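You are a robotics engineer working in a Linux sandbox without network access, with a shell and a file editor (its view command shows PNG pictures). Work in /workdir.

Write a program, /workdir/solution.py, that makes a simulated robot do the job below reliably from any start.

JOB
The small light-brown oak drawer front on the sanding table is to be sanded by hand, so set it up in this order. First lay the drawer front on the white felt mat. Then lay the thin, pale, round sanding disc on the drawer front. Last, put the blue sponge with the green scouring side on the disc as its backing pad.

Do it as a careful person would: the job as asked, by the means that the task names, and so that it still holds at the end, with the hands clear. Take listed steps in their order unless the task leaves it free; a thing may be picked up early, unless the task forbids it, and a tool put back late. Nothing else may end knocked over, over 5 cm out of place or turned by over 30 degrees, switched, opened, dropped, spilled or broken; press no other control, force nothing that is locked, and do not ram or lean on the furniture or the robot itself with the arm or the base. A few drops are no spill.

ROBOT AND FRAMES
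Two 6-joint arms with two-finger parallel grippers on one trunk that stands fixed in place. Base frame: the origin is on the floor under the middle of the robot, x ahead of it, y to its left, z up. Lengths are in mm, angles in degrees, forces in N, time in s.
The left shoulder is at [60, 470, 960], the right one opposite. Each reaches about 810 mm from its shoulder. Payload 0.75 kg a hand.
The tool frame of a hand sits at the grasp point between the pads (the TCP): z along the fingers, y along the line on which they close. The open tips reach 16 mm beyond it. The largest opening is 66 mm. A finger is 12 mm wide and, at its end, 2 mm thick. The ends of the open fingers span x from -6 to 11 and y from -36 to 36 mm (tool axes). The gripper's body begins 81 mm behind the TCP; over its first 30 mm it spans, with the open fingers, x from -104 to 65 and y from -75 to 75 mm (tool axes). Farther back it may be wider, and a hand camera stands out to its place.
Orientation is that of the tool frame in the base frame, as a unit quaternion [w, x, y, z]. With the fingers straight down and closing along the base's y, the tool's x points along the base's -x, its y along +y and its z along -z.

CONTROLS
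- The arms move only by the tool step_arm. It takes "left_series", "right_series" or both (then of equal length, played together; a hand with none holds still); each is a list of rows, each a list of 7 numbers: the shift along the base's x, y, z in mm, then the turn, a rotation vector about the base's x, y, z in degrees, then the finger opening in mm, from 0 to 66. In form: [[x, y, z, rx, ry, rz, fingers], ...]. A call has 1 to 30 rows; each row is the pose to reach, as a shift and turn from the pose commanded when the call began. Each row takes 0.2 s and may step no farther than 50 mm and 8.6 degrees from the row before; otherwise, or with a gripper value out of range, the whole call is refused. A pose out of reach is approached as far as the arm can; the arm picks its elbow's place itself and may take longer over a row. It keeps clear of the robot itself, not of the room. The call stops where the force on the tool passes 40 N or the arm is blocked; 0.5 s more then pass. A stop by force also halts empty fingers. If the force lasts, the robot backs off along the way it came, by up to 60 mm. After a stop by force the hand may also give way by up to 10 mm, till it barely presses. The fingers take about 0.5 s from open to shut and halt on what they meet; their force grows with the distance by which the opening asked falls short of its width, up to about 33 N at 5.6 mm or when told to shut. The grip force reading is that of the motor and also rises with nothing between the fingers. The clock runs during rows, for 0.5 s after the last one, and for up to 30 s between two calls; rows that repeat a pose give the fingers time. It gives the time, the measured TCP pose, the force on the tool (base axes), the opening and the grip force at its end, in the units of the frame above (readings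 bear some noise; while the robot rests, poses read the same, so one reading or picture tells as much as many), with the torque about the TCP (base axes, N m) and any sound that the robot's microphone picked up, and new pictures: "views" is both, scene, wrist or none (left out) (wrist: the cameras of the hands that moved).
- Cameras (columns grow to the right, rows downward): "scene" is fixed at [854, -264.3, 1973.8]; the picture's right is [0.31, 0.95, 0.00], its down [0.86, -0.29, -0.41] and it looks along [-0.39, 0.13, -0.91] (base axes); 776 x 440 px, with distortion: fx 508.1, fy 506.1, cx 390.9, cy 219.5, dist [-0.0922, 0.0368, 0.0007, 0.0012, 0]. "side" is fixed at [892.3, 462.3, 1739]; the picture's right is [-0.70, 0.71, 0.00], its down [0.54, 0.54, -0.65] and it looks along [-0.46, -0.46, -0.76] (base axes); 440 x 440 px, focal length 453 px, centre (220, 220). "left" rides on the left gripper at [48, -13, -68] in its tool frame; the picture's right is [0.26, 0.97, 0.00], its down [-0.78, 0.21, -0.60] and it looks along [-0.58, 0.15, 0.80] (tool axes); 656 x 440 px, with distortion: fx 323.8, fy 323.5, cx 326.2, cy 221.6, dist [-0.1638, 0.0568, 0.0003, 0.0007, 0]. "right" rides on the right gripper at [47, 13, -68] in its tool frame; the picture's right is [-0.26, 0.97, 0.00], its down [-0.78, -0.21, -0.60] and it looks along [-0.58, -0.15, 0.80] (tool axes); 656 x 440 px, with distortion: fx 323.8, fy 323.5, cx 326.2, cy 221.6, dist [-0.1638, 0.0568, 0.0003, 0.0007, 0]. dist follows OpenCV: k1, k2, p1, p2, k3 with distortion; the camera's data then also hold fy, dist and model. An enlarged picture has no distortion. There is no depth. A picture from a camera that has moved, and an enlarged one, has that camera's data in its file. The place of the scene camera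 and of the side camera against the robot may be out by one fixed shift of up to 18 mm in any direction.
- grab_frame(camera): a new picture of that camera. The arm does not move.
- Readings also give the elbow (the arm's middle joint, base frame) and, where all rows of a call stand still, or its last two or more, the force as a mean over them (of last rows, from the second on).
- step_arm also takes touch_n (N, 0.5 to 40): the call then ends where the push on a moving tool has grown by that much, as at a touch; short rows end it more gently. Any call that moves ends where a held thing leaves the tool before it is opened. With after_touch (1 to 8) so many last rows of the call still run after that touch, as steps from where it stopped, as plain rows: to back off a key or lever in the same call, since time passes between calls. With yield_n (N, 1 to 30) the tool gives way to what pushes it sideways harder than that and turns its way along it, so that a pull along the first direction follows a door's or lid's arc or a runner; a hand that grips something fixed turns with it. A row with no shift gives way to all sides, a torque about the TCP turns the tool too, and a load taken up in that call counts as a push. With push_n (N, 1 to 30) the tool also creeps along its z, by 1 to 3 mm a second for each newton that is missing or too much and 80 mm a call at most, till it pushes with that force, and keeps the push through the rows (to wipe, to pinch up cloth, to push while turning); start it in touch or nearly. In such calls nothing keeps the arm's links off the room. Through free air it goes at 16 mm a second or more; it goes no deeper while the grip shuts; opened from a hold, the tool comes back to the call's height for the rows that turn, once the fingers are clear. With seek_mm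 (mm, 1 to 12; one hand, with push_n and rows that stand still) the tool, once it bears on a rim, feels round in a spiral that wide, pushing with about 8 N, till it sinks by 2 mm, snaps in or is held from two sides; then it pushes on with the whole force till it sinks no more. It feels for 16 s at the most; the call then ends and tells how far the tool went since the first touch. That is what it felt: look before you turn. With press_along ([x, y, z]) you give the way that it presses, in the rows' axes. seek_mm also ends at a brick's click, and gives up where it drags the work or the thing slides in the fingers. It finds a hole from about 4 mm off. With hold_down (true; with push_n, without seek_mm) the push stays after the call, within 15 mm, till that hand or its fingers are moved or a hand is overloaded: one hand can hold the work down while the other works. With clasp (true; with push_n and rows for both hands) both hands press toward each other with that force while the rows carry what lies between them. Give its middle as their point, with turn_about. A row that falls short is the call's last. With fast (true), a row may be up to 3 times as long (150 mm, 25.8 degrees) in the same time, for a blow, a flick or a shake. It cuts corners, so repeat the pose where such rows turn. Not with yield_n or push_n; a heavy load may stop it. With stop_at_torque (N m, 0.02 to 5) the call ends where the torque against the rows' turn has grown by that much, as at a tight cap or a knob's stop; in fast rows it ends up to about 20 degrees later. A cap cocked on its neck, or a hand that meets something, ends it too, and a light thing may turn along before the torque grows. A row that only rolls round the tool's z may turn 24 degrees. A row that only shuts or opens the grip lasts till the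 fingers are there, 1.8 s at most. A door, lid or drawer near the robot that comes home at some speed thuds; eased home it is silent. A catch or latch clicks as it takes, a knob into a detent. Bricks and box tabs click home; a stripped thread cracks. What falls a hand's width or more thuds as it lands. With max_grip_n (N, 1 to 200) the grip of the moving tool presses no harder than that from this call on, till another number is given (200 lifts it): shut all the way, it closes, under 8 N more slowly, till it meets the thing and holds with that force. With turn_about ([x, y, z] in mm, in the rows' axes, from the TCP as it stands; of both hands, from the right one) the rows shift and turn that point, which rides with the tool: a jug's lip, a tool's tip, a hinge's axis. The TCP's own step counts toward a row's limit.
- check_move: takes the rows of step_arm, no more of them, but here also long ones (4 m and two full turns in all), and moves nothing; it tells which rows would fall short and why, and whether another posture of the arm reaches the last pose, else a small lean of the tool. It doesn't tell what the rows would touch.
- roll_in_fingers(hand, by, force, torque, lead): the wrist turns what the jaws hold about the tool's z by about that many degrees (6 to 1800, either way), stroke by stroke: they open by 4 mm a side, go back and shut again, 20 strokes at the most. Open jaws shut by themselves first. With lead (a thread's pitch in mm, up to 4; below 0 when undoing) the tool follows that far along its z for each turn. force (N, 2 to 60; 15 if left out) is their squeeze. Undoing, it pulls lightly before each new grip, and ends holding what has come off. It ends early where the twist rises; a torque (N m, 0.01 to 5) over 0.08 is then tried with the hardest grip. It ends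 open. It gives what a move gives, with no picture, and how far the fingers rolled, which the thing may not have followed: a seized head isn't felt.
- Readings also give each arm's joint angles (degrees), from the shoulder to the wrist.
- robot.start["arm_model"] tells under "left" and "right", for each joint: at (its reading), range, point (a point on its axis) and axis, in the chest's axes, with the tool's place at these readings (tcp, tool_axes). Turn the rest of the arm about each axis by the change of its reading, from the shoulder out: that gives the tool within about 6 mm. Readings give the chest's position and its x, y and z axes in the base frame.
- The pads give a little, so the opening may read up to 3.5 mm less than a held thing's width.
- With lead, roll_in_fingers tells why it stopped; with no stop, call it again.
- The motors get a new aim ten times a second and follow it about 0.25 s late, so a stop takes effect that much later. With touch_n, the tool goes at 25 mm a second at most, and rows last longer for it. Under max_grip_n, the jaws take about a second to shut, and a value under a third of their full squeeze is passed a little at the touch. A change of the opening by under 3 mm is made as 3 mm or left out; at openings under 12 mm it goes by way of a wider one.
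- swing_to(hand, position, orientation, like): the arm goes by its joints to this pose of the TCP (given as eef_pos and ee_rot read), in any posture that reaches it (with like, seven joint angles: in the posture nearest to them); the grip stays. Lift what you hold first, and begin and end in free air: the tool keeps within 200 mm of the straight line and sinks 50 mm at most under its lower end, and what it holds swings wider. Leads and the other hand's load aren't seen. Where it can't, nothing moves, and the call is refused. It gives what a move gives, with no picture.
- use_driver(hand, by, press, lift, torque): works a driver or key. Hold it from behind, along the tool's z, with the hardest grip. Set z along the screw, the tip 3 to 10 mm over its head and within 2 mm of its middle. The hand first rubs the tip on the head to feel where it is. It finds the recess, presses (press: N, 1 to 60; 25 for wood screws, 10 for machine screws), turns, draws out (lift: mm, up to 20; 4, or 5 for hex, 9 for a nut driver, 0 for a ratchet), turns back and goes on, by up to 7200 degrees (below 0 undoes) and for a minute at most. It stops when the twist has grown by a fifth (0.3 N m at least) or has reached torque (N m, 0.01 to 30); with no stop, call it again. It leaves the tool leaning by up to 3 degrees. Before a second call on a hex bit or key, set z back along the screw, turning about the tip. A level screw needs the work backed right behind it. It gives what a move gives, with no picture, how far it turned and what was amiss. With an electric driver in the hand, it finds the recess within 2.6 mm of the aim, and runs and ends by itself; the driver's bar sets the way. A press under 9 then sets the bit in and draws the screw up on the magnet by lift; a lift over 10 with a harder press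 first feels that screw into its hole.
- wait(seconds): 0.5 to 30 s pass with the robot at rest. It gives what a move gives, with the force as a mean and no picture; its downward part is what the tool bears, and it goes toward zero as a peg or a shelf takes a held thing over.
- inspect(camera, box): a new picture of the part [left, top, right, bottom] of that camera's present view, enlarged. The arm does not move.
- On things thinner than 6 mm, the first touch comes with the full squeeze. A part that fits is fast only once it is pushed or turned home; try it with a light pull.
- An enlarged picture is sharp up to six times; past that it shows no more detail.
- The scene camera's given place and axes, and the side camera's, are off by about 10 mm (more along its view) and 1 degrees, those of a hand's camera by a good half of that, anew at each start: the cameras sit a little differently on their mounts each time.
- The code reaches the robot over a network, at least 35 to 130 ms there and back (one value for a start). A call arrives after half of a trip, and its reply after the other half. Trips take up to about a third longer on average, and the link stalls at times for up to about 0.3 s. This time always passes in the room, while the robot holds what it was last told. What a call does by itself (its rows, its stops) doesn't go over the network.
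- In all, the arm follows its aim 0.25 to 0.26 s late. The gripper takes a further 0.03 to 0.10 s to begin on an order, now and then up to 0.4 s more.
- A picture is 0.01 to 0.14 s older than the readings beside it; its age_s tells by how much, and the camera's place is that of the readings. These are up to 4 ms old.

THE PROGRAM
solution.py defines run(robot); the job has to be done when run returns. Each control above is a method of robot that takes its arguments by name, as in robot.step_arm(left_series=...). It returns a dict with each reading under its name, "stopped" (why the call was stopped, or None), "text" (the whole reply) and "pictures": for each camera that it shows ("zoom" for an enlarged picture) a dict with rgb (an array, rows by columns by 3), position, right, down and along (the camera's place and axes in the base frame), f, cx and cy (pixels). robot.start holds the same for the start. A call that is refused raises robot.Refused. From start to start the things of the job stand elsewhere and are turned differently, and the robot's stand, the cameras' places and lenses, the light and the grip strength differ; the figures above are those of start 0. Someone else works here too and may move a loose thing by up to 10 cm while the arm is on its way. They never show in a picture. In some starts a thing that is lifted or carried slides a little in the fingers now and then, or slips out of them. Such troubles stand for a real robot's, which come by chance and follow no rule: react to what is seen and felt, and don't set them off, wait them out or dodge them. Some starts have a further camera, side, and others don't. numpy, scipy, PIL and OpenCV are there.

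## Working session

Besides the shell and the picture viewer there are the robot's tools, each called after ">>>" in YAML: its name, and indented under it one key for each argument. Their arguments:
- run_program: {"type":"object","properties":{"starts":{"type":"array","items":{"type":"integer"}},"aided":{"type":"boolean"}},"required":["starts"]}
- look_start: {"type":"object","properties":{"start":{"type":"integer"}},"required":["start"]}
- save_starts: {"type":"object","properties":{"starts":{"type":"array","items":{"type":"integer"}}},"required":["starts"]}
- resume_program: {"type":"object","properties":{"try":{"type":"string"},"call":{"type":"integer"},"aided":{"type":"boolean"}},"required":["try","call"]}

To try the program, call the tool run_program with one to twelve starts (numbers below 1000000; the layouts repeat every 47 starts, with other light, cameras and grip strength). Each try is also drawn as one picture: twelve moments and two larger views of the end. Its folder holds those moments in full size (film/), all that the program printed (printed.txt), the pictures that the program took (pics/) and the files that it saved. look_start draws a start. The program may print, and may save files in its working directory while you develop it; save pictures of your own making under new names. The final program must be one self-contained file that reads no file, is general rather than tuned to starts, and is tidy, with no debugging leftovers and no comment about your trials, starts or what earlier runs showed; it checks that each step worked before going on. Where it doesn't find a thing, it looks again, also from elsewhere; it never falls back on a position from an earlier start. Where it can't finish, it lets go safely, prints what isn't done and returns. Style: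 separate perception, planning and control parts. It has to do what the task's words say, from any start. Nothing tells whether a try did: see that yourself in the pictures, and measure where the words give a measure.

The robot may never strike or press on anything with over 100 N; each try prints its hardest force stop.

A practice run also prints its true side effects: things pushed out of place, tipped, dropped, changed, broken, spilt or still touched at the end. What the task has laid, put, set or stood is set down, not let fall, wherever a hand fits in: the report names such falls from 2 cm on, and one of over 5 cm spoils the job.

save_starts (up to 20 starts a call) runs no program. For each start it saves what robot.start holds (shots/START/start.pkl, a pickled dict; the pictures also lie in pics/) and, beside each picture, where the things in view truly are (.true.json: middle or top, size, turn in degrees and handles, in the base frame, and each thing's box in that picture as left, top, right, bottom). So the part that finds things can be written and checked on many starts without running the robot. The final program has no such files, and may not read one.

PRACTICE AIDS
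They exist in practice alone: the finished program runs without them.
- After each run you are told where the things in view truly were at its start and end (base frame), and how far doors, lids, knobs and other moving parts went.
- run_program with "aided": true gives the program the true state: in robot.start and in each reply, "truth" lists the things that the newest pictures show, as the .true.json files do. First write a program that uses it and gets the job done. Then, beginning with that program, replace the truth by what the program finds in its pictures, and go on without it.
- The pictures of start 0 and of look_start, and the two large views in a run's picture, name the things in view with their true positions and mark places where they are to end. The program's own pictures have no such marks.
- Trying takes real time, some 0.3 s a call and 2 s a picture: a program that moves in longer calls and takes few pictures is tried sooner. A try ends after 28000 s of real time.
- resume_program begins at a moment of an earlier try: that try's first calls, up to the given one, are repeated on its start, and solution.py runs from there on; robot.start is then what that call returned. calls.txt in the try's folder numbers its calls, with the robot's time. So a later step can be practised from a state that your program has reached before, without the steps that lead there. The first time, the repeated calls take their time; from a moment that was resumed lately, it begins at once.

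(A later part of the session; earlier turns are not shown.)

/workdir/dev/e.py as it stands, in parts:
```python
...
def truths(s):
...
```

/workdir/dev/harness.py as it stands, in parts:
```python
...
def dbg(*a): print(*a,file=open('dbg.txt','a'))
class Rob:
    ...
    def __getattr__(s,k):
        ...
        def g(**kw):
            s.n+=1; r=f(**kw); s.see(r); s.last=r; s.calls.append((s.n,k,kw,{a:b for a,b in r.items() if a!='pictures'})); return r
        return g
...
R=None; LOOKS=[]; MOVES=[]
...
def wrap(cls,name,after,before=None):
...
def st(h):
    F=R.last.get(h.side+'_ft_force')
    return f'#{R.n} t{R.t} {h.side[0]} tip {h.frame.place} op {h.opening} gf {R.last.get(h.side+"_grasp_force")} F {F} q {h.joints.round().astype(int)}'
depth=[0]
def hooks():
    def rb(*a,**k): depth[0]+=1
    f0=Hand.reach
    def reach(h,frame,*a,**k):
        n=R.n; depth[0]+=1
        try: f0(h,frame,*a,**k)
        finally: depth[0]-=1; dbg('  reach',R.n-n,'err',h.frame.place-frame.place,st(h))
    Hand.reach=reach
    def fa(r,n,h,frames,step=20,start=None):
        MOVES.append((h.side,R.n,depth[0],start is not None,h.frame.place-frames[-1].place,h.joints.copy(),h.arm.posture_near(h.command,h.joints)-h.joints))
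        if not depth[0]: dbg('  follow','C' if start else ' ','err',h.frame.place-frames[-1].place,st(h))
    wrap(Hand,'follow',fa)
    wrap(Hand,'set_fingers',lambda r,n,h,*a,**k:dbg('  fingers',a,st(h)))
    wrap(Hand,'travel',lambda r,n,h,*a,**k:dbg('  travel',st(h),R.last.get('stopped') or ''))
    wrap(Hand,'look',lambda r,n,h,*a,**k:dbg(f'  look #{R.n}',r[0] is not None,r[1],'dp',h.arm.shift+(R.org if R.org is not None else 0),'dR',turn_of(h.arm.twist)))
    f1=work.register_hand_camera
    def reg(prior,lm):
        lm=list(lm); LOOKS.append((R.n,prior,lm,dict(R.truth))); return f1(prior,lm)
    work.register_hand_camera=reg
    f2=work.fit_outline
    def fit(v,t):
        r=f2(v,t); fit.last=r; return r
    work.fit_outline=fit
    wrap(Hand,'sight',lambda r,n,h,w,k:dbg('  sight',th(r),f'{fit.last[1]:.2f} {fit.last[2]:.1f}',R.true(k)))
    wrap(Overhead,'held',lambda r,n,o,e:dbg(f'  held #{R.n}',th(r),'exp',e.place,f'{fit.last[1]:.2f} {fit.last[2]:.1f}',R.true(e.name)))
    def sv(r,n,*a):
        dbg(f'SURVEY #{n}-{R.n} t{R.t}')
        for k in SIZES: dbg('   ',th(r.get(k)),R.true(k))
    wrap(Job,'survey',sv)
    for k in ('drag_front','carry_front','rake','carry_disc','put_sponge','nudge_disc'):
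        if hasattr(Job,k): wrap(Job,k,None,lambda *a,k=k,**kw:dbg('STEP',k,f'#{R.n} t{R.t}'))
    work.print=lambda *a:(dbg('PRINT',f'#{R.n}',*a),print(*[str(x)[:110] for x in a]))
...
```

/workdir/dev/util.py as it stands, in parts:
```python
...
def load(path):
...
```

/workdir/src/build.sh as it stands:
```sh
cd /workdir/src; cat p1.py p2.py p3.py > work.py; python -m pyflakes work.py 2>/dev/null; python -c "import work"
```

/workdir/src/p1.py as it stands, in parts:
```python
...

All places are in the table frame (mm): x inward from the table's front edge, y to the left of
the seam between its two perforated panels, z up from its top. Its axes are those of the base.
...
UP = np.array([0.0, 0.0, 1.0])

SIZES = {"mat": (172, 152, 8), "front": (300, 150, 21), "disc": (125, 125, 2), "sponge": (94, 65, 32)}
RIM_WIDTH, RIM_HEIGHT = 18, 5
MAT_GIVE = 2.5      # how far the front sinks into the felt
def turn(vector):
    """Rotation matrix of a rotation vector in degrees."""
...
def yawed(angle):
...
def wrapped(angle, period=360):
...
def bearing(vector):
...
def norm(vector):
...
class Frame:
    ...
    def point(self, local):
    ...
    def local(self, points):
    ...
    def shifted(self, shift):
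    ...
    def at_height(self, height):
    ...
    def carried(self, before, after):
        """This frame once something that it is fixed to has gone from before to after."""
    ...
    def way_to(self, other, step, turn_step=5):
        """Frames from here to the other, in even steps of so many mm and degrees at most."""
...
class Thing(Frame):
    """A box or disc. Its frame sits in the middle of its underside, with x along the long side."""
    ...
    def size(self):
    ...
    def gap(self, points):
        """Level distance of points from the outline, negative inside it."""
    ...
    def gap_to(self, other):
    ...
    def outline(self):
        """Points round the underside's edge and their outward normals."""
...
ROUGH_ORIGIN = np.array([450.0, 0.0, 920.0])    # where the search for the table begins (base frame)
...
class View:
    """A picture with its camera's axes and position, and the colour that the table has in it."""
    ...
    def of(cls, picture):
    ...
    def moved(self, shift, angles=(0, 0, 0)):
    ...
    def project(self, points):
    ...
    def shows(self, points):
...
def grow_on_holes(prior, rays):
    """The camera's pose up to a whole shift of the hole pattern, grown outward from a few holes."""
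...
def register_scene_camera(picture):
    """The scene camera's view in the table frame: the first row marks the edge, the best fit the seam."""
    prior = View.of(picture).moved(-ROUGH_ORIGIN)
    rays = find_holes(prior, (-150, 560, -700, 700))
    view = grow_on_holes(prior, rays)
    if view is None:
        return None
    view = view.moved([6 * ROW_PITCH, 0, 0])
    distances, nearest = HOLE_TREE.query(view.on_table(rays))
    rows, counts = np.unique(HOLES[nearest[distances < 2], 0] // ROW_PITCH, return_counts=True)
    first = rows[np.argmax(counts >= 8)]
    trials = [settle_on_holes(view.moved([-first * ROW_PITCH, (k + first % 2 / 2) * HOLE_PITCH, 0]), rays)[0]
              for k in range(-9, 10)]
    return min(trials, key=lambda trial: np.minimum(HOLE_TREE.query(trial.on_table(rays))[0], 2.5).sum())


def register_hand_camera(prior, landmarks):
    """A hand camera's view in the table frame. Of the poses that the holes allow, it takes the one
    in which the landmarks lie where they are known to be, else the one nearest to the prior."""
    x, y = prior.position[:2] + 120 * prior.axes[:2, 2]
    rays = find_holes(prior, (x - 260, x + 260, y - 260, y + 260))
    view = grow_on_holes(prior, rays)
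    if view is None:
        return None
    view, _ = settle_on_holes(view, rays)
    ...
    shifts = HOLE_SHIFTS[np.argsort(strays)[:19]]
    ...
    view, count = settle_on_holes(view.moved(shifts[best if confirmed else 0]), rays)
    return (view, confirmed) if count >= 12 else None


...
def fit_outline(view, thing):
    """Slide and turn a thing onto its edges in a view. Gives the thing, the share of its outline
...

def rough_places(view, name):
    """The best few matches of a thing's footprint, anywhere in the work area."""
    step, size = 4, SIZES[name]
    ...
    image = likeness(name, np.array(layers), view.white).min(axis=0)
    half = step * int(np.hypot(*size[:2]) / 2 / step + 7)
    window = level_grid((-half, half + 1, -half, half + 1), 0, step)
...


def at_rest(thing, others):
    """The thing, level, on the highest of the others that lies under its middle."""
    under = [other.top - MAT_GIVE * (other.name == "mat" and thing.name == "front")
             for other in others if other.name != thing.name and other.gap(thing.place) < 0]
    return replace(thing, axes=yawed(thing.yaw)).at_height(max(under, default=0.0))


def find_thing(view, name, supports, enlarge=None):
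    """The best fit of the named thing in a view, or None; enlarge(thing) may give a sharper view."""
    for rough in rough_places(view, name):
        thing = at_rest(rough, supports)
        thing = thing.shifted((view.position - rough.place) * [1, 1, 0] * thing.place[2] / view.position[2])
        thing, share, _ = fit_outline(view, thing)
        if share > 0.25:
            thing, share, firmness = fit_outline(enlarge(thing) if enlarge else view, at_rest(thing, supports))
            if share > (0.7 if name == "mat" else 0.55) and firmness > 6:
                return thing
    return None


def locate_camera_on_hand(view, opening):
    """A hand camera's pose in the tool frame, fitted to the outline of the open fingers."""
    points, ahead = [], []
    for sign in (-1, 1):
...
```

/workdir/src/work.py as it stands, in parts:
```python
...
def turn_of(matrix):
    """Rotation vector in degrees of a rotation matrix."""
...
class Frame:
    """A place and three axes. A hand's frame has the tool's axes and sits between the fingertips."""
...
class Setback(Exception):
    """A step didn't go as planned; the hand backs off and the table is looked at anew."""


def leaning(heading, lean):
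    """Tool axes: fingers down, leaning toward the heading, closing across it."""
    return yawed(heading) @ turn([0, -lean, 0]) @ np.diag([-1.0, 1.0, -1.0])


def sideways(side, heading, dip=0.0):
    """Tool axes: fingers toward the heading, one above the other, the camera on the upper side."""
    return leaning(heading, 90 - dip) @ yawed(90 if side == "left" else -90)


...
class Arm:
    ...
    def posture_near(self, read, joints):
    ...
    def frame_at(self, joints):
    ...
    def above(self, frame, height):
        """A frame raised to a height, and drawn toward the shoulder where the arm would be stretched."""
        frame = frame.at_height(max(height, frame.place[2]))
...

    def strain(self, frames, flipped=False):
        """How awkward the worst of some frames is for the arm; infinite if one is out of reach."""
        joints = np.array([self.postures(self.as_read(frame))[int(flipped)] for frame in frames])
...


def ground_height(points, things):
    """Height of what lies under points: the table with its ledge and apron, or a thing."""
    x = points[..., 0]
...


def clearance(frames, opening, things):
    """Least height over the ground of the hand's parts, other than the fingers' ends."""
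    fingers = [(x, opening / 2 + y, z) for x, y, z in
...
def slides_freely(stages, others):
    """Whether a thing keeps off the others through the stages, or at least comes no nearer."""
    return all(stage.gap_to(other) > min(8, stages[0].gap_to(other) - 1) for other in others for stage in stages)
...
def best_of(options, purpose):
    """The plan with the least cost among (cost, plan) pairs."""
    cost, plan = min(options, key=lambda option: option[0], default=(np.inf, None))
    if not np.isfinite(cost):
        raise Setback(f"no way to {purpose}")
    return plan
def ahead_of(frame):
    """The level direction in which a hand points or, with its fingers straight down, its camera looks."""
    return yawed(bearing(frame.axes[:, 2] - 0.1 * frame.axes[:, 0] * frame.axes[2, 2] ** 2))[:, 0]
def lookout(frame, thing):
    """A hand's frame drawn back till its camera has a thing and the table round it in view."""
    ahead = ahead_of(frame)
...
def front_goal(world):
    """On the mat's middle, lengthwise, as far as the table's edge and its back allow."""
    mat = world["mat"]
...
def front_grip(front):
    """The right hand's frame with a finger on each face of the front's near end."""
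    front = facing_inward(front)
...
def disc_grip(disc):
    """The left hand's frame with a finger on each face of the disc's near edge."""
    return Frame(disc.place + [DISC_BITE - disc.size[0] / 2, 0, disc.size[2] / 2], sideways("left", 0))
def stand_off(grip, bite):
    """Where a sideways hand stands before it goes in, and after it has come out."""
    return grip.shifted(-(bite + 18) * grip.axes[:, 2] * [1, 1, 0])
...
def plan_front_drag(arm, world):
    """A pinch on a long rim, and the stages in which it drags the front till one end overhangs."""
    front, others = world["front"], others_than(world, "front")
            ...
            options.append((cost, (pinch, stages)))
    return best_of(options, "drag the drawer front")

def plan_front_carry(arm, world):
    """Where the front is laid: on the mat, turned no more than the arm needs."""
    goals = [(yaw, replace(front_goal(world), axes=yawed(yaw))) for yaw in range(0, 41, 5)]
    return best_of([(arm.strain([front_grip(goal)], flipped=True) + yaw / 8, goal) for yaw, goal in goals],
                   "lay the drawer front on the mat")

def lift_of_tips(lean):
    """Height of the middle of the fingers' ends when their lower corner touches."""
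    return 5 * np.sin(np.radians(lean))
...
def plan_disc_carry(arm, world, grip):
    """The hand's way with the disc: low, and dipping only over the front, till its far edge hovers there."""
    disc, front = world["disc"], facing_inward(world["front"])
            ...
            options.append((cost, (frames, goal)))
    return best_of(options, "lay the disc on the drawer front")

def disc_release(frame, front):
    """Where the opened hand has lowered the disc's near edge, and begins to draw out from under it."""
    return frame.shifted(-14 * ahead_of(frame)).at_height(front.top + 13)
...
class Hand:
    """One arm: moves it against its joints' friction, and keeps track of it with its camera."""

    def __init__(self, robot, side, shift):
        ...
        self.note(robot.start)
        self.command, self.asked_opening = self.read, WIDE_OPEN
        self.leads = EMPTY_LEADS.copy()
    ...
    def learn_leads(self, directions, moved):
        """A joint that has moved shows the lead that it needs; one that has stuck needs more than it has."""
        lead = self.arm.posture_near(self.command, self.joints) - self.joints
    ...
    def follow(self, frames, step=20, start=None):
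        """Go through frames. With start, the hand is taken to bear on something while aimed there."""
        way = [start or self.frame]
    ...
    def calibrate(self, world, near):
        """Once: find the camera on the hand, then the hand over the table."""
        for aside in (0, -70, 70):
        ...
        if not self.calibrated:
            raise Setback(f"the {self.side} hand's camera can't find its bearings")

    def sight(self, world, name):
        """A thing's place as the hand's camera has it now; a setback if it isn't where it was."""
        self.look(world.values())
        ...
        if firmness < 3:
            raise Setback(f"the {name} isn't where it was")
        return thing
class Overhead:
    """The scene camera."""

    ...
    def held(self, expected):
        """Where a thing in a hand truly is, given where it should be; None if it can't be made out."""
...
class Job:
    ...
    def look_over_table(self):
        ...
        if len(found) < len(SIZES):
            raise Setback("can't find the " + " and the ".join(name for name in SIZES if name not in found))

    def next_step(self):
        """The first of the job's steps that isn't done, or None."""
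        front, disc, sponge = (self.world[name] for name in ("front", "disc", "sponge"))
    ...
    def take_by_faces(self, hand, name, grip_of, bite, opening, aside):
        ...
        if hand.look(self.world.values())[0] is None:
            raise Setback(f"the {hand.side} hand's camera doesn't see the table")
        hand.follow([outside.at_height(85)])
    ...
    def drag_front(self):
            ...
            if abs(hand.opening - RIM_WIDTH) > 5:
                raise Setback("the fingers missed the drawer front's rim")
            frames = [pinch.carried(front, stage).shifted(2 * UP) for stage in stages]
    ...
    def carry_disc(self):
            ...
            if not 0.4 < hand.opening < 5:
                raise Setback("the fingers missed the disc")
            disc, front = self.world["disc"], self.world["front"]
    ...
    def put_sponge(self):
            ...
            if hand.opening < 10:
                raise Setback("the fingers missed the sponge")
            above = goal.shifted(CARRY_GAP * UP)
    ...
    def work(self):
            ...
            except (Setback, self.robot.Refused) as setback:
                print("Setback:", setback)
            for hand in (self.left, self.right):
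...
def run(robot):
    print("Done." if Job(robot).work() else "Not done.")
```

View /workdir/dev/t.png

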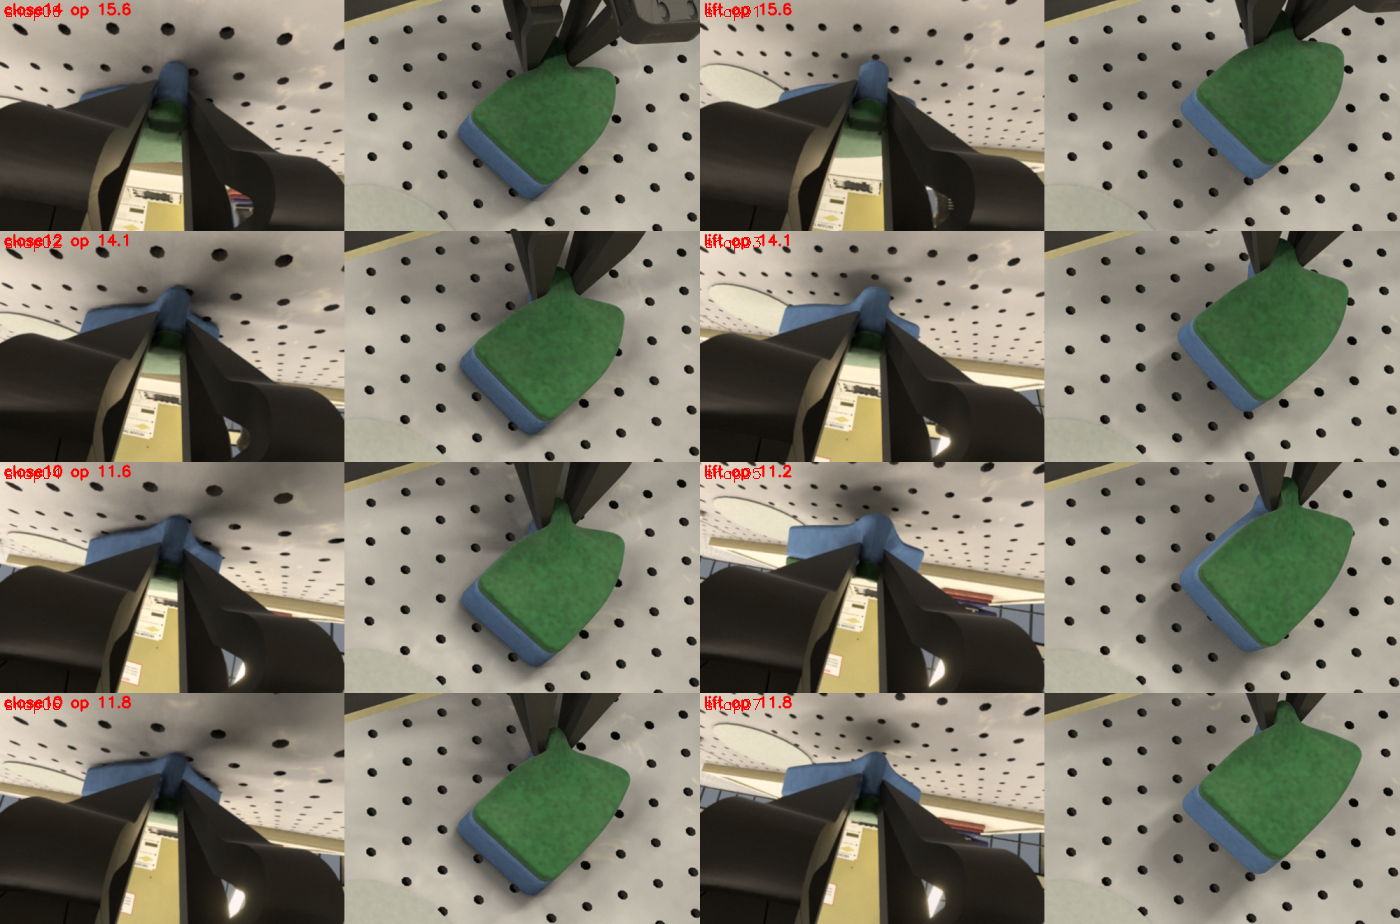

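```bash
cd /workdir/dev; cat > jo.py <<'E'
from g import *
import glob,re
def data(run):
    L=pickle.load(open(run+'/log.pkl','rb')); calls={c[0]:c for c in L['calls']}; D={'left':[],'right':[]}
    for line in open(run+'/dbg.txt'):
        m=re.match(r'  look #(\d+) True \w+ dp \[(.*?)\] dR \[(.*?)\]',line)
        if m:
            n=int(m[1]); side=calls[n][2]['camera']; k=n
            while side+'_eef_pos' not in calls[k][3]: k-=1
            r=calls[k][3]; w,*x=r[side+'_ee_rot']; ax=Rotation.from_quat([*x,w]).as_matrix(); rd=Frame(r[side+'_eef_pos']+ax@TIP,ax)
            A=Arm(side,np.zeros(3),np.eye(3)); q=A.posture_near(rd,np.delete(r[side+'_joint angles'],2))
            D[side].append((n,q,rd,np.array(m[2].split(),float),np.array(m[3].split(),float)))
    return D
def jac(A,q):
    f=A.frame_at(q); J=[]
    for i in range(6):
        g=A.frame_at(q+np.eye(6)[i]*.1); J.append(np.r_[g.place-f.place,turn_of(f.axes.T@g.axes)]*10)
    return np.array(J).T
if __name__=='__main__':
  for run in sorted(glob.glob('/workdir/runs/'+sys.argv[1]+'*')):
    for side,D in data(run).items():
        if not D: continue
        A=Arm(side,np.zeros(3),np.eye(3)); H=[np.c_[jac(A,q),np.block([[np.eye(3),rd.axes,np.zeros((3,3))],[np.zeros((3,6)),np.eye(3)]])] for n,q,rd,dp,dR in D]
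        Y=[np.r_[dp,dR] for n,q,rd,dp,dR in D]; w=np.array([1,1,1,3,3,3.]); pw=1/np.array([1.5]*6+[10]*3+[3]*3+[1.5]*3)
        x=np.linalg.lstsq(np.vstack([h*w[:,None] for h in H]+[np.diag(pw)]),np.r_[np.concatenate([y*w for y in Y]),np.zeros(15)],rcond=None)[0]
        print(run[-11:],side,x)
        for d,h,y in zip(D,H,Y): print('  ',d[0],d[1].round().astype(int),y,'res',y-h@x)
E
python jo.py 015
```

```text
/015_start0 left [ 1.   0.1 -0.4 -2.8 -1.2 -0.8 -6.7 -0.5 -1.5 -1.2 -0.  -0.6  0.6 -0.1  0.8]
   114 [32 26 53 -3 98 31] [ 0.4 -1.5  1.4 -1.  -2.9  2.2] res [-0.1  0.3  0.4 -0.1 -0.   0.1]
   117 [ 35  20  76 -27  54  47] [-1.9 -6.9  7.8  0.8 -2.9  4. ] res [ 0.3  0.2  0.3  0.1 -0.   0.1]
   120 [ 35  20  86 -35  43  59] [-2.7 -9.6  6.8  1.3 -2.6  4.3] res [ 0.  -0.1 -0.5 -0.2  0.   0. ]
   144 [  55    3  134   64  -69 -124] [-10.1 -14.1  10.5  -1.7  -2.7   2.3] res [-0.2  0.5  0.4  0.2 -0.  -0. ]
   146 [  53    9  135   62  -70 -119] [ -9.6 -16.1   8.7  -1.7  -2.9   2.2] res [-0.4 -0.  -0.4  0.1 -0.  -0.1]
   178 [ -4  16  74  25  82 -65] [-1.7  1.  -2.5 -1.5  1.9  3.1] res [ 0.2  0.2  0.1 -0.1  0.   0.1]
   180 [  3  19  76  29  72 -62] [-2.3 -0.3 -2.8 -1.5  1.6  3.4] res [ 0.1  0.1 -0.2 -0.1 -0.  -0. ]
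   182 [  3  20  81  30  65 -65] [-2.9 -0.7 -3.  -1.2  1.7  3.8] res [-0.2 -0.1 -0.4  0.   0.1  0.1]
   199 [45 31 65  1 52  5] [-3.5 -7.2  4.1 -0.9 -1.8  4. ] res [ 0.3 -1.1  0.3  0.  -0.  -0.2]
/015_start0 right [-0.5 -0.1  0.   1.6  0.   1.4  0.  -2.4 -0.6 -0.3  0.1 -0.4 -0.7  0.3  1.4]
   10 [31 26 53 -2 98 31] [-1.  -0.7  0.7 -2.   1.1  3. ] res [0.  0.1 0.2 0.1 0.  0. ]
   13 [25 22 64 -6 85 14] [-1.  -0.8  0.1 -2.2  0.6  3.3] res [ 0.  -0.2  0.   0.  -0.1 -0. ]
   19 [23 29 52 -5 87 12] [-0.7 -0.8  0.2 -2.2  0.6  3.3] res [ 0.1  0.  -0.   0.   0.   0. ]
   22 [23 29 60 -5 80 12] [-0.9 -0.9 -0.  -2.3  0.6  3.5] res [-0.1  0.1 -0.2 -0.1  0.   0. ]
   38 [  54   -3  140   61  -68 -130] [  1.  -10.3  -3.6  -1.7   1.9   3.4] res [-0.  -0.3  0.2 -0.  -0.   0. ]
   40 [  56    5  142   59  -73 -121] [  0.9 -10.7  -3.5  -1.5   2.    3.2] res [-0.3 -0.2 -0.3  0.  -0.1 -0. ]
   76 [  65   14  115   66  -65 -138] [ 3.1 -9.1 -4.  -1.9  1.8  3.4] res [ 0.   0.3  0.1 -0.1  0.1 -0.1]
   78 [  65   19  118   63  -69 -131] [ 3.3 -9.7 -3.7 -1.6  1.9  3.5] res [ 0.1  0.2 -0.   0.1  0.   0.1]
```

```bash
cd /workdir; cp -r src src_v1; python - <<'E'
p1=open('src/p1.py').read()
def rep(s,a,b):
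    assert s.count(a)==1,(s.count(a),a); return s.replace(a,b)
p1=rep(p1,'''def rough_places(view, name):
    """The best few matches of a thing's footprint, anywhere in the work area."""''','''def rough_places(view, name, covers):
    """The best few matches of a thing's footprint, anywhere in the work area; covers may hide parts of it."""''')
p1=rep(p1,'''    half = step * int(''','''    for cover in covers:
        image[cover.gap(grid) < 0] = 0.5
    half = step * int(''')
a=p1.index("def at_rest"); b=p1.index("def locate_camera_on_hand")
p1=p1[:a]+'''def at_rest(thing, others):
    """The thing, level, on the highest of the others that lies under its middle."""
    under = [other.top - MAT_GIVE * (other.name == "mat" and thing.name == "front") for other in others
             if STACK.index(other.name) < STACK.index(thing.name) and other.gap(thing.place) < 0]
    return replace(thing, axes=yawed(thing.yaw)).at_height(max(under, default=0.0))


def find_thing(view, name, others, enlarge=None):
    """The best fit of the named thing in a view, or None; enlarge(thing) may give a sharper view."""
    covers = [other for other in others if (name, other.name) == ("mat", "front")]
    for rough in rough_places(view, name, covers):
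        thing = at_rest(rough, others)
        thing = thing.shifted((view.position - rough.place) * [1, 1, 0] * thing.place[2] / view.position[2])
        thing, share, _ = fit_outline(view, thing)
        if share > 0.2:
            thing, share, firmness = fit_outline(enlarge(thing) if enlarge else view, at_rest(thing, others))
            uncovered = min([np.mean(cover.gap(thing.outline()[0]) > 6) for cover in covers], default=1)
            if share > (0.7 if name == "mat" else 0.55) * uncovered and firmness > 6:
                return thing
    return None


'''+p1[b:]
p1=rep(p1,'''SIZES = {''','''STACK = ("mat", "front", "disc", "sponge")
SIZES = {''')
p1=rep(p1,"x inward from the table's front edge","x inward from the table's front edge")
open('src/p1.py','w').write(p1)
E
cat > src/p2.py <<'E'


# ======================================================================================
# Planning
# ======================================================================================

SHOULDERS = {"left": np.array([60.0, 470.0, 960.0]), "right": np.array([60.0, -470.0, 960.0])}
UPPER_ARM, FOREARM, ELBOW_OFFSET = 305.9, 300.0, 11.31
EASY_SPAN = 568                                         # from shoulder to wrist
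TIP = np.array([5.0, 0.0, 15.5])                        # between the fingertips, from the TCP
WRIST = np.array([0.0, 0.0, -200.0]) - TIP              # the wrist, from the fingertips
TOOL_ON_WRIST = np.array([[0.0, 0.0, 1.0], [0.0, 1.0, 0.0], [-1.0, 0.0, 0.0]])
JOINT_RANGE = np.array([(-120, 120), (-60, 64), (36, 164), (-165, 165), (-100, 120), (-165, 165)])

BACK_OF_TABLE, BACK_HEIGHT = 245, 21        # other work lies beyond this line
TRAVEL_HEIGHT = 130
CARRY_GAP = 12
WIDE_OPEN = 66
FRONT_BITES, DISC_BITE = (45, 35), 22       # how far the fingers reach over each
RAKE_OPENING = 40
CORNER_CHORD = 50                           # across the sponge's corner, where the fingers meet it


class Setback(Exception):
    """A step didn't go as planned; the hand backs off and the table is looked at anew."""


def leaning(heading, lean):
    """Tool axes: fingers down, leaning toward the heading, closing across it."""
    return yawed(heading) @ turn([0, -lean, 0]) @ np.diag([-1.0, 1.0, -1.0])


def sideways(side, heading, dip=0.0):
    """Tool axes: fingers toward the heading, one above the other, the camera on the upper side."""
    return leaning(heading, 90 - dip) @ yawed(90 if side == "left" else -90)


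def ahead_of(frame):
    """The level direction in which a hand points or, with its fingers straight down, its camera looks."""
    return yawed(bearing(frame.axes[:, 2] - 0.1 * frame.axes[:, 0] * frame.axes[2, 2] ** 8))[:, 0]


def lift_of_tips(lean):
    """Height of the middle of the fingers' ends when their lower corner touches."""
    return 5 * np.sin(np.radians(lean))


@dataclass(frozen=True)
class Arm:
    """The kinematics of an arm whose shoulder is at a given place."""
    side: str
    shoulder: np.ndarray

    @property
    def signs(self):
        mirror = 1 if self.side == "right" else -1
        return np.array([mirror, 1, 1, mirror, 1, mirror])

    def postures(self, frame):
        """Joint angles for a hand's frame, with the wrist upright and flipped; at most stretched."""
        wrist = frame.point(WRIST) - self.shoulder
        span = np.clip(norm(wrist), 20, UPPER_ARM + FOREARM - 1)
        rise = np.degrees(np.arctan2(wrist[2], norm(wrist[:2])))
        upper, fore = (np.degrees(np.arccos((a * a + span * span - b * b) / (2 * a * span)))
                       for a, b in ((UPPER_ARM, FOREARM), (FOREARM, UPPER_ARM)))
        forearm = yawed(bearing(wrist)) @ turn([0, fore - rise, 0])
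        roll, bend, spin = Rotation.from_matrix(forearm.T @ frame.axes @ TOOL_ON_WRIST.T).as_euler("XYX", degrees=True)
        arm = [bearing(wrist), 90 - ELBOW_OFFSET - rise - upper, ELBOW_OFFSET + upper + fore]
        return wrapped(np.array([arm + [roll, bend, spin], arm + [roll + 180, -bend, spin + 180]])) * self.signs

    def posture_near(self, frame, joints):
        changes = wrapped(self.postures(frame) - joints)
        return joints + changes[np.argmin(abs(changes).sum(axis=1))]

    def frame_at(self, joints):
        waist, shoulder, elbow, *wrist = joints * self.signs
        upper = yawed(waist) @ turn([0, shoulder + ELBOW_OFFSET - 90, 0])
        forearm = yawed(waist) @ turn([0, shoulder + elbow - 90, 0])
        axes = forearm @ Rotation.from_euler("XYX", wrist, degrees=True).as_matrix() @ TOOL_ON_WRIST
        return Frame(self.shoulder + UPPER_ARM * upper[:, 0] + FOREARM * forearm[:, 0] - axes @ WRIST, axes)

    def above(self, frame, height):
        """A frame raised to a height, and drawn toward the shoulder where the arm would be stretched."""
        frame = frame.at_height(max(height, frame.place[2]))
        wrist = frame.point(WRIST) - self.shoulder
        excess = norm(wrist[:2]) - np.sqrt(EASY_SPAN ** 2 - wrist[2] ** 2)
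        return frame.shifted(-max(excess, 0) * yawed(bearing(wrist))[:, 0])

    def strain(self, frames, flipped=False):
        """How awkward the worst of some frames is for the arm; infinite if one is out of reach."""
        joints = np.array([self.postures(frame)[int(flipped)] for frame in frames])
        if np.any((joints < JOINT_RANGE[:, 0]) | (joints > JOINT_RANGE[:, 1])):
            return np.inf
        elbow, bend = joints[:, 2], abs(joints[:, 4])
        return (np.maximum([(60 - elbow) / 12, (elbow - 148) / 8, (25 - bend) / 12], 0) ** 2).sum(axis=0).max()


def ground_height(points, things):
    """Height of what lies under points: the table with its ledge and apron, or a thing."""
    x = points[..., 0]
    height = np.select([x > BACK_OF_TABLE, x > -4, x > -24, x > -140], [BACK_HEIGHT, 0, -26, -98], -87.0)
    for thing in things:
        height = np.where(thing.gap(points) < 4, np.maximum(height, thing.top), height)
    return height


def clearance(frames, opening, things):
    """Least height over the ground of the hand's parts, other than the fingers' ends."""
    fingers = [(x, opening / 2 + y, z) for x, y, z in
               ((-30, 12, -55), (11, 25, -55), (-10, 25, -55), (-43, 26, -88), (13, 26, -88))]
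    rail = list(product((-43, -15, 10), (0, 25, 50, 77), (-91, -118)))
    others = [(53, 22, -74), (53, 22, -95), (-120, 27, -115), (-120, 27, -160), (30, 35, -215), (-40, 35, -215)]
    parts = np.array(fingers + rail + others)
    points = np.array([frame.point(np.vstack([parts, parts * [1, -1, 1]])) for frame in frames])
    return (points[..., 2] - ground_height(points, things)).min()


def slides_freely(stages, others):
    """Whether a thing keeps off the others through the stages, or at least comes no nearer."""
    return all(stage.gap_to(other) > min(8, stages[0].gap_to(other) - 1) for other in others for stage in stages)


def others_than(world, *names):
    return [thing for thing in world.values() if thing.name not in names]


def best_of(options, purpose):
    """The plan with the least cost among (cost, plan) pairs."""
    cost, plan = min(options, key=lambda option: option[0], default=(np.inf, None))
    if not np.isfinite(cost):
        raise Setback(f"no way to {purpose}")
    return plan


def lookout(frame, thing):
    """A hand's frame drawn back till its camera has a thing and the table round it in view."""
    ahead = ahead_of(frame)
    return frame.shifted(min(0, (thing.place - frame.place) @ ahead - 50) * ahead)


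def stand_off(grip, bite):
    """Where a sideways hand stands before it goes in, and after it has come out."""
    return grip.shifted(-(bite + 18) * ahead_of(grip))


def can_take_by_faces(arm, grip, bite, others):
    """Whether the lower finger has room beside the table's edge, and the arm reaches."""
    frames = [grip, stand_off(grip, bite)]
    return (grip.place[0] < -11 and all(other.gap(grip.place) > 10 for other in others)
            and np.isfinite(arm.strain(frames, flipped=True)) and clearance(frames, 40, others) > 0)


# ---- the drawer front ----

def front_goal(world):
    """On the mat's middle, lengthwise, as far as the table's edge and its back allow."""
    mat = world["mat"]
    place = [np.clip(mat.place[0], 45, BACK_OF_TABLE - 150), mat.place[1], mat.top - MAT_GIVE]
    return Thing(np.array(place), np.eye(3), "front")


def facing_inward(front):
    return replace(front, axes=yawed(wrapped(front.yaw, 180)))


def front_grip(front, bite):
    """The right hand's frame with a finger on each face of the front's near end."""
    front = facing_inward(front)
    place = front.point([bite - front.size[0] / 2, 0, (front.size[2] - RIM_HEIGHT) / 2])
    return Frame(place, sideways("right", front.yaw))


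def front_bite(arm, world):
    """How far the fingers can reach over the front's overhanging end; None if it can't be taken as it lies."""
    front = facing_inward(world["front"])
    on_mat = front.gap_to(world["mat"]) < 0
    if abs(front.yaw) > (45 if on_mat else 20):
        return None
    return next((bite for bite in FRONT_BITES[:1 + on_mat]
                 if can_take_by_faces(arm, front_grip(front, bite), bite, others_than(world, "front"))), None)


def plan_front_drag(arm, world):
    """A pinch on a long rim, and the stages in which it drags the front till one end overhangs."""
    front, others = world["front"], others_than(world, "front")
    beside_mat = np.array([66, world["mat"].outline()[0][:, 1].min() - front.size[1] / 2 - 35, front.place[2]])
    shares = np.linspace(0, 1, 13)
    options = []
    for yaw in (wrapped(front.yaw), wrapped(front.yaw + 180)):
        ways = ([Thing(front.place + s * (beside_mat - front.place) - [0, bulge * np.sin(np.pi * s), 0],
                       yawed(yaw * (1 - s)), "front") for s in shares] for bulge in range(0, 121, 15))
        stages = next((way for way in ways if slides_freely(way, others)), None)
        if stages is None:
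            continue
        for rim, along, lean in product((-1, 1), (0, -35, 35, -70, -105), (0, 12, 24, 36)):
            place = [along, rim * (front.size[1] - RIM_WIDTH) / 2, front.size[2] - RIM_HEIGHT + lift_of_tips(lean)]
            pinch = Frame(stages[0].point(place), leaning(yaw, lean))
            frames = [pinch.carried(stages[0], stage) for stage in stages[::3]]
            overhang = max(0, 10 - min(frame.place[0] for frame in frames))
            cost = arm.strain(frames) + abs(yaw) / 30 + abs(along) / 50 + lean / 20 + overhang / 10
            options.append((cost, (pinch, stages)))
    return best_of(options, "drag the drawer front")


def plan_front_carry(arm, world, bite):
    """Where the front is laid: on the mat, turned no more than the arm needs."""
    goals = [(yaw, replace(front_goal(world), axes=yawed(yaw))) for yaw in range(0, 41, 5)]
    return best_of([(arm.strain([front_grip(goal, bite)], flipped=True) + yaw / 8, goal) for yaw, goal in goals],
                   "lay the drawer front on the mat")


# ---- the disc ----

def disc_grip(disc):
    """The left hand's frame with a finger on each face of the disc's near edge."""
    return Frame(disc.place + [DISC_BITE - disc.size[0] / 2, 0, disc.size[2] / 2], sideways("left", 0))


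def rake_frames(disc, goal, lean):
    """The hand's frames behind the disc and at the end of a pull that brings it to a goal."""
    back = (disc.place - goal) / norm(disc.place - goal)
    touching = np.sqrt((disc.size[0] / 2) ** 2 - (RAKE_OPENING / 2) ** 2) + 5
    return [Frame(place, leaning(bearing(back), lean)).at_height(lift_of_tips(lean))
            for place in (disc.place + (touching + 10) * back, goal + touching * back)]


def plan_disc_rake(arm, world):
    """A pull, by two fingers behind it, that leaves the disc partly over the table's edge."""
    disc, others = world["disc"], others_than(world, "disc")
    options = []
    for aside in range(-120, 121, 15):
        goal = replace(disc, place=np.array([19, disc.place[1] + aside, 0]))
        grip = disc_grip(goal)
        if not can_take_by_faces(arm, grip, DISC_BITE, others) or not slides_freely([disc] + disc.way_to(goal, 25), others):
            continue
        cost = arm.strain([stand_off(grip, DISC_BITE)], flipped=True) + abs(aside) / 60
        for lean in range(15, 46, 5):
            frames = rake_frames(disc, goal.place, lean)
            tips = frames[0].point([[0, side * (RAKE_OPENING / 2 + 6), 0] for side in (-1, 1)])
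            blocked = ground_height(tips, others).max() > 0
            if clearance(frames[0].way_to(frames[1], 30) + frames, RAKE_OPENING, others) > 4:
                options.append((cost + arm.strain(frames) + lean / 20 + 6 * blocked, frames))
    return best_of(options, "pull the disc to the table's edge")


def disc_hover(offset, place, front, heading, dip):
    """The hand's frame that holds the disc, given by its offset in the hand, just clear of the front."""
    axes = sideways("left", heading, dip)
    height = front.top + CARRY_GAP + SIZES["disc"][0] / 2 * np.sin(np.radians(dip))
    return Frame(np.r_[place[:2], height] - axes @ offset, axes)


def disc_release(frame, front):
    """Where the opened hand has lowered the disc's near edge, and begins to draw out from under it."""
    return frame.shifted(-14 * ahead_of(frame)).at_height(front.top + 13)


def plan_disc_carry(arm, world, grip):
    """The hand's way with the disc: low, and dipping only over the front, till its far edge hovers there."""
    disc, front = world["disc"], facing_inward(world["front"])
    offset, others = grip.local(disc.place), others_than(world, "disc")
    lifted = disc_hover(offset, disc.place + [12, 0, 0], front, 0, 0)
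    options = []
    for back, heading, dip, early in product((0, 20, 40, 60), range(-70, -29, 10), (24, 32, 40), (6, 15)):
        goal = front.point([-back, 0, 0])
        frames = [lifted, disc_hover(offset, goal + [-12, 55, 0], front, heading / 2, early),
                  disc_hover(offset, goal, front, heading, dip)]
        if clearance(lifted.way_to(frames[1], 30) + frames[1].way_to(frames[2], 15), 2, others) > 5 and \
                clearance([disc_release(frames[2], front)], 16, others) > 1:
            cost = arm.strain(frames, flipped=True) + back / 8 + dip / 6 + early / 9 + abs(heading + 55) / 30
            options.append((cost, (frames, goal)))
    return best_of(options, "lay the disc on the drawer front")


# ---- the sponge ----

def corner_grip(sponge, corner, lean):
    """The hand's frame across a corner of the sponge, whose sides are too far apart for the fingers."""
    outward = np.r_[corner, 0] / np.sqrt(2)
    place = np.r_[corner, 0] * (sponge.size + 2) / 2 - (CORNER_CHORD / 2 - 5) * outward + (4 + lean / 4) * UP
    return Frame(sponge.point(place), leaning(bearing(sponge.axes @ -outward), lean))


def plan_sponge_grips(arm, world):
    """The corner and lean at which the sponge is taken, and the hand's frame that sets it on the disc."""
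    sponge, disc, others = world["sponge"], world["disc"], others_than(world, "sponge")

    def cost_of(frame):
        frames = [frame, frame.at_height(disc.top + sponge.size[2] + 8)]
        return arm.strain(frames) if clearance(frames, WIDE_OPEN, others) > 5 else np.inf

    outward = bearing(disc.place - arm.shoulder)
    options = []
    for corner in product((-1, 1), repeat=2):
        turned = wrapped(bearing(ahead_of(corner_grip(sponge, corner, 0))) - bearing(sponge.place - arm.shoulder))
        for lean in range(20, 56, 5):
            grip = corner_grip(sponge, corner, lean)
            tips = grip.point([[0, side * (WIDE_OPEN / 2 + 3), 0] for side in (-1, 1)])
            blocked = ground_height(tips, others).max() > grip.place[2] - 3
            taking = cost_of(grip) + abs(lean - 25) / 15 + (turned / 70) ** 2 + 8 * blocked
            for more, aside, short in product((0, 10), (0, -15, 15), (0, 10)) if np.isfinite(taking) else ():
                yaw = sponge.yaw + outward + aside - bearing(ahead_of(grip))
                goal = Thing(disc.place + disc.size[2] * UP - short * yawed(outward)[:, 0], yawed(yaw), "sponge")
                setting = corner_grip(goal, corner, lean + more)
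                options.append((taking + cost_of(setting) + more / 10 + abs(aside) / 30 + short / 3,
                                (corner, lean, setting)))
    return best_of(options, "put the sponge on the disc")


def plan_sponge_way(world, grip, setting):
    """The hand's frames with the sponge: just over the table, rising only before the stack."""
    sponge, others = world["sponge"], others_than(world, "sponge")
    high = setting.shifted(CARRY_GAP * UP)
    frames = [grip] + grip.way_to(setting, 15, 8)
    near = [min(sponge.carried(grip, frame).gap_to(other) for other in others) < 35 for frame in frames]
    rise_at = frames[max(near.index(True) - 1, 0)]
    low = grip.place[2] + CARRY_GAP
    return [grip.at_height(low), rise_at.at_height(low), rise_at.at_height(max(high.place[2], low)), high]
E
cat > src/p3.py <<'E'


# ======================================================================================
# Control
# ======================================================================================

# By how many degrees each joint's command leads it, against friction and weight, as its angle falls and rises.
EMPTY_LEADS = np.array([[-0.14, -2.1, -0.8, -0.2, -0.3, -0.12], [0.14, -0.5, 0.15, 0.2, 0.15, 0.12]])

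# How large a hand's errors tend to be: joint readings, shoulder's place, camera's place and turn on the hand.
ERROR_SPREADS = np.repeat([1.5, 15, 0.8, 1], [6, 3, 3, 3])


class Calibration:
    """Where a hand and its camera truly are, fitted to all that camera's looks at the table."""

    def __init__(self, arm, mount):
        self.rough_arm, self.mount = arm, mount
        self.errors = np.zeros(len(ERROR_SPREADS))
        self.looks = []

    def arm(self, errors):
        return replace(self.rough_arm, shoulder=self.rough_arm.shoulder + errors[6:9])

    def camera_holder(self, readings, errors):
        hand = self.arm(errors).frame_at(readings + errors[:6])
        return Frame(hand.point(errors[9:12]), hand.axes @ turn(errors[12:]))

    def expected(self, view, readings):
        """A view with the camera where it should be at these joint readings."""
        holder = self.camera_holder(readings, self.errors)
        return replace(view, axes=holder.axes @ self.mount.axes, position=holder.point(self.mount.place))

    def add(self, view, readings):
        axes = view.axes @ self.mount.axes.T
        self.looks.append((readings, Frame(view.position - axes @ self.mount.place, axes)))

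        def misses(errors):
            pairs = [(self.camera_holder(angles, errors), seen) for angles, seen in self.looks[-16:]]
            return np.concatenate([errors / ERROR_SPREADS] + [
                np.r_[(model.place - seen.place) / 0.6, turn_of(seen.axes.T @ model.axes) / 0.2] for model, seen in pairs])

        self.errors = least_squares(misses, self.errors, loss="soft_l1", f_scale=2, x_scale=ERROR_SPREADS, ftol=1e-3).x


class Hand:
    """One arm: moves it against its joints' friction, and keeps track of it with its camera."""

    def __init__(self, robot, side, origin):
        self.robot, self.side = robot, side
        self.motors = Arm(side, SHOULDERS[side])
        self.note(robot.start)
        self.command, self.asked_opening = self.read, WIDE_OPEN
        self.leads = EMPTY_LEADS.copy()
        self.view = View.of(robot.start["pictures"][side])
        mount = Frame(self.read.local(self.view.position), self.read.axes.T @ self.view.axes)
        self.calibration = Calibration(Arm(side, SHOULDERS[side] - origin), mount)

    @property
    def arm(self):
        return self.calibration.arm(self.calibration.errors)

    @property
    def joints(self):
        return self.readings + self.calibration.errors[:6]

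    @property
    def frame(self):
        return self.arm.frame_at(self.joints)

    @property
    def holding(self):
        return self.opening > self.asked_opening + 0.4 and self.grip_force > 4

    def note(self, reply):
        w, *xyz = reply[self.side + "_ee_rot"]
        axes = Rotation.from_quat([*xyz, w]).as_matrix()
        self.read = Frame(reply[self.side + "_eef_pos"] + axes @ TIP, axes)
        self.readings = self.motors.posture_near(self.read, np.delete(reply[self.side + "_joint angles"], 2))
        self.opening, self.grip_force = reply[self.side + "_opening"], reply[self.side + "_grasp_force"]

    def command_for(self, joints):
        """The frame to ask of the motors for true joint angles."""
        return self.motors.frame_at(joints - self.calibration.errors[:6])

    def learn_leads(self, directions, moved):
        """A joint that has moved shows the lead that it needs; one that has stuck needs more than it has."""
        lead = self.motors.posture_near(self.command, self.readings) - self.readings
        for leads, sign in zip(self.leads, (-1, 1)):
            further = lead + 0.5 * np.clip(lead - leads, -0.6, 0.6)
            leads[:] = np.where(directions == sign, np.where(sign * moved < 0.12, further, lead), leads)
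            leads[:] = sign * np.maximum(sign * leads, sign * lead)

    def send(self, commands):
        """Play commands as rows, with more rows where a step would be too long."""
        for _ in range(12):
            frames = [self.command]
            for command in commands:
                frames += frames[-1].way_to(command, 44, 8)
            batch, commands = frames[1:31], frames[31:]
            rows = [[*(frame.point(-TIP) - self.command.point(-TIP)), *turn_of(frame.axes @ self.command.axes.T),
                     self.asked_opening] for frame in batch]
            reply = self.robot.step_arm(**{self.side + "_series": np.array(rows).tolist()})
            self.note(reply)
            self.command = self.read if reply["stopped"] else batch[-1]
            if reply["stopped"]:
                if "left the tool" not in reply["stopped"] or (self.opening < self.asked_opening + 0.4):
                    raise Setback(f"the {self.side} hand {reply['stopped'].split(';')[0]}")
                commands = batch[np.argmin([norm(frame.place - self.read.place) for frame in batch]):] + commands
            if not commands:
                return
        raise Setback(f"the {self.side} hand keeps losing its hold")

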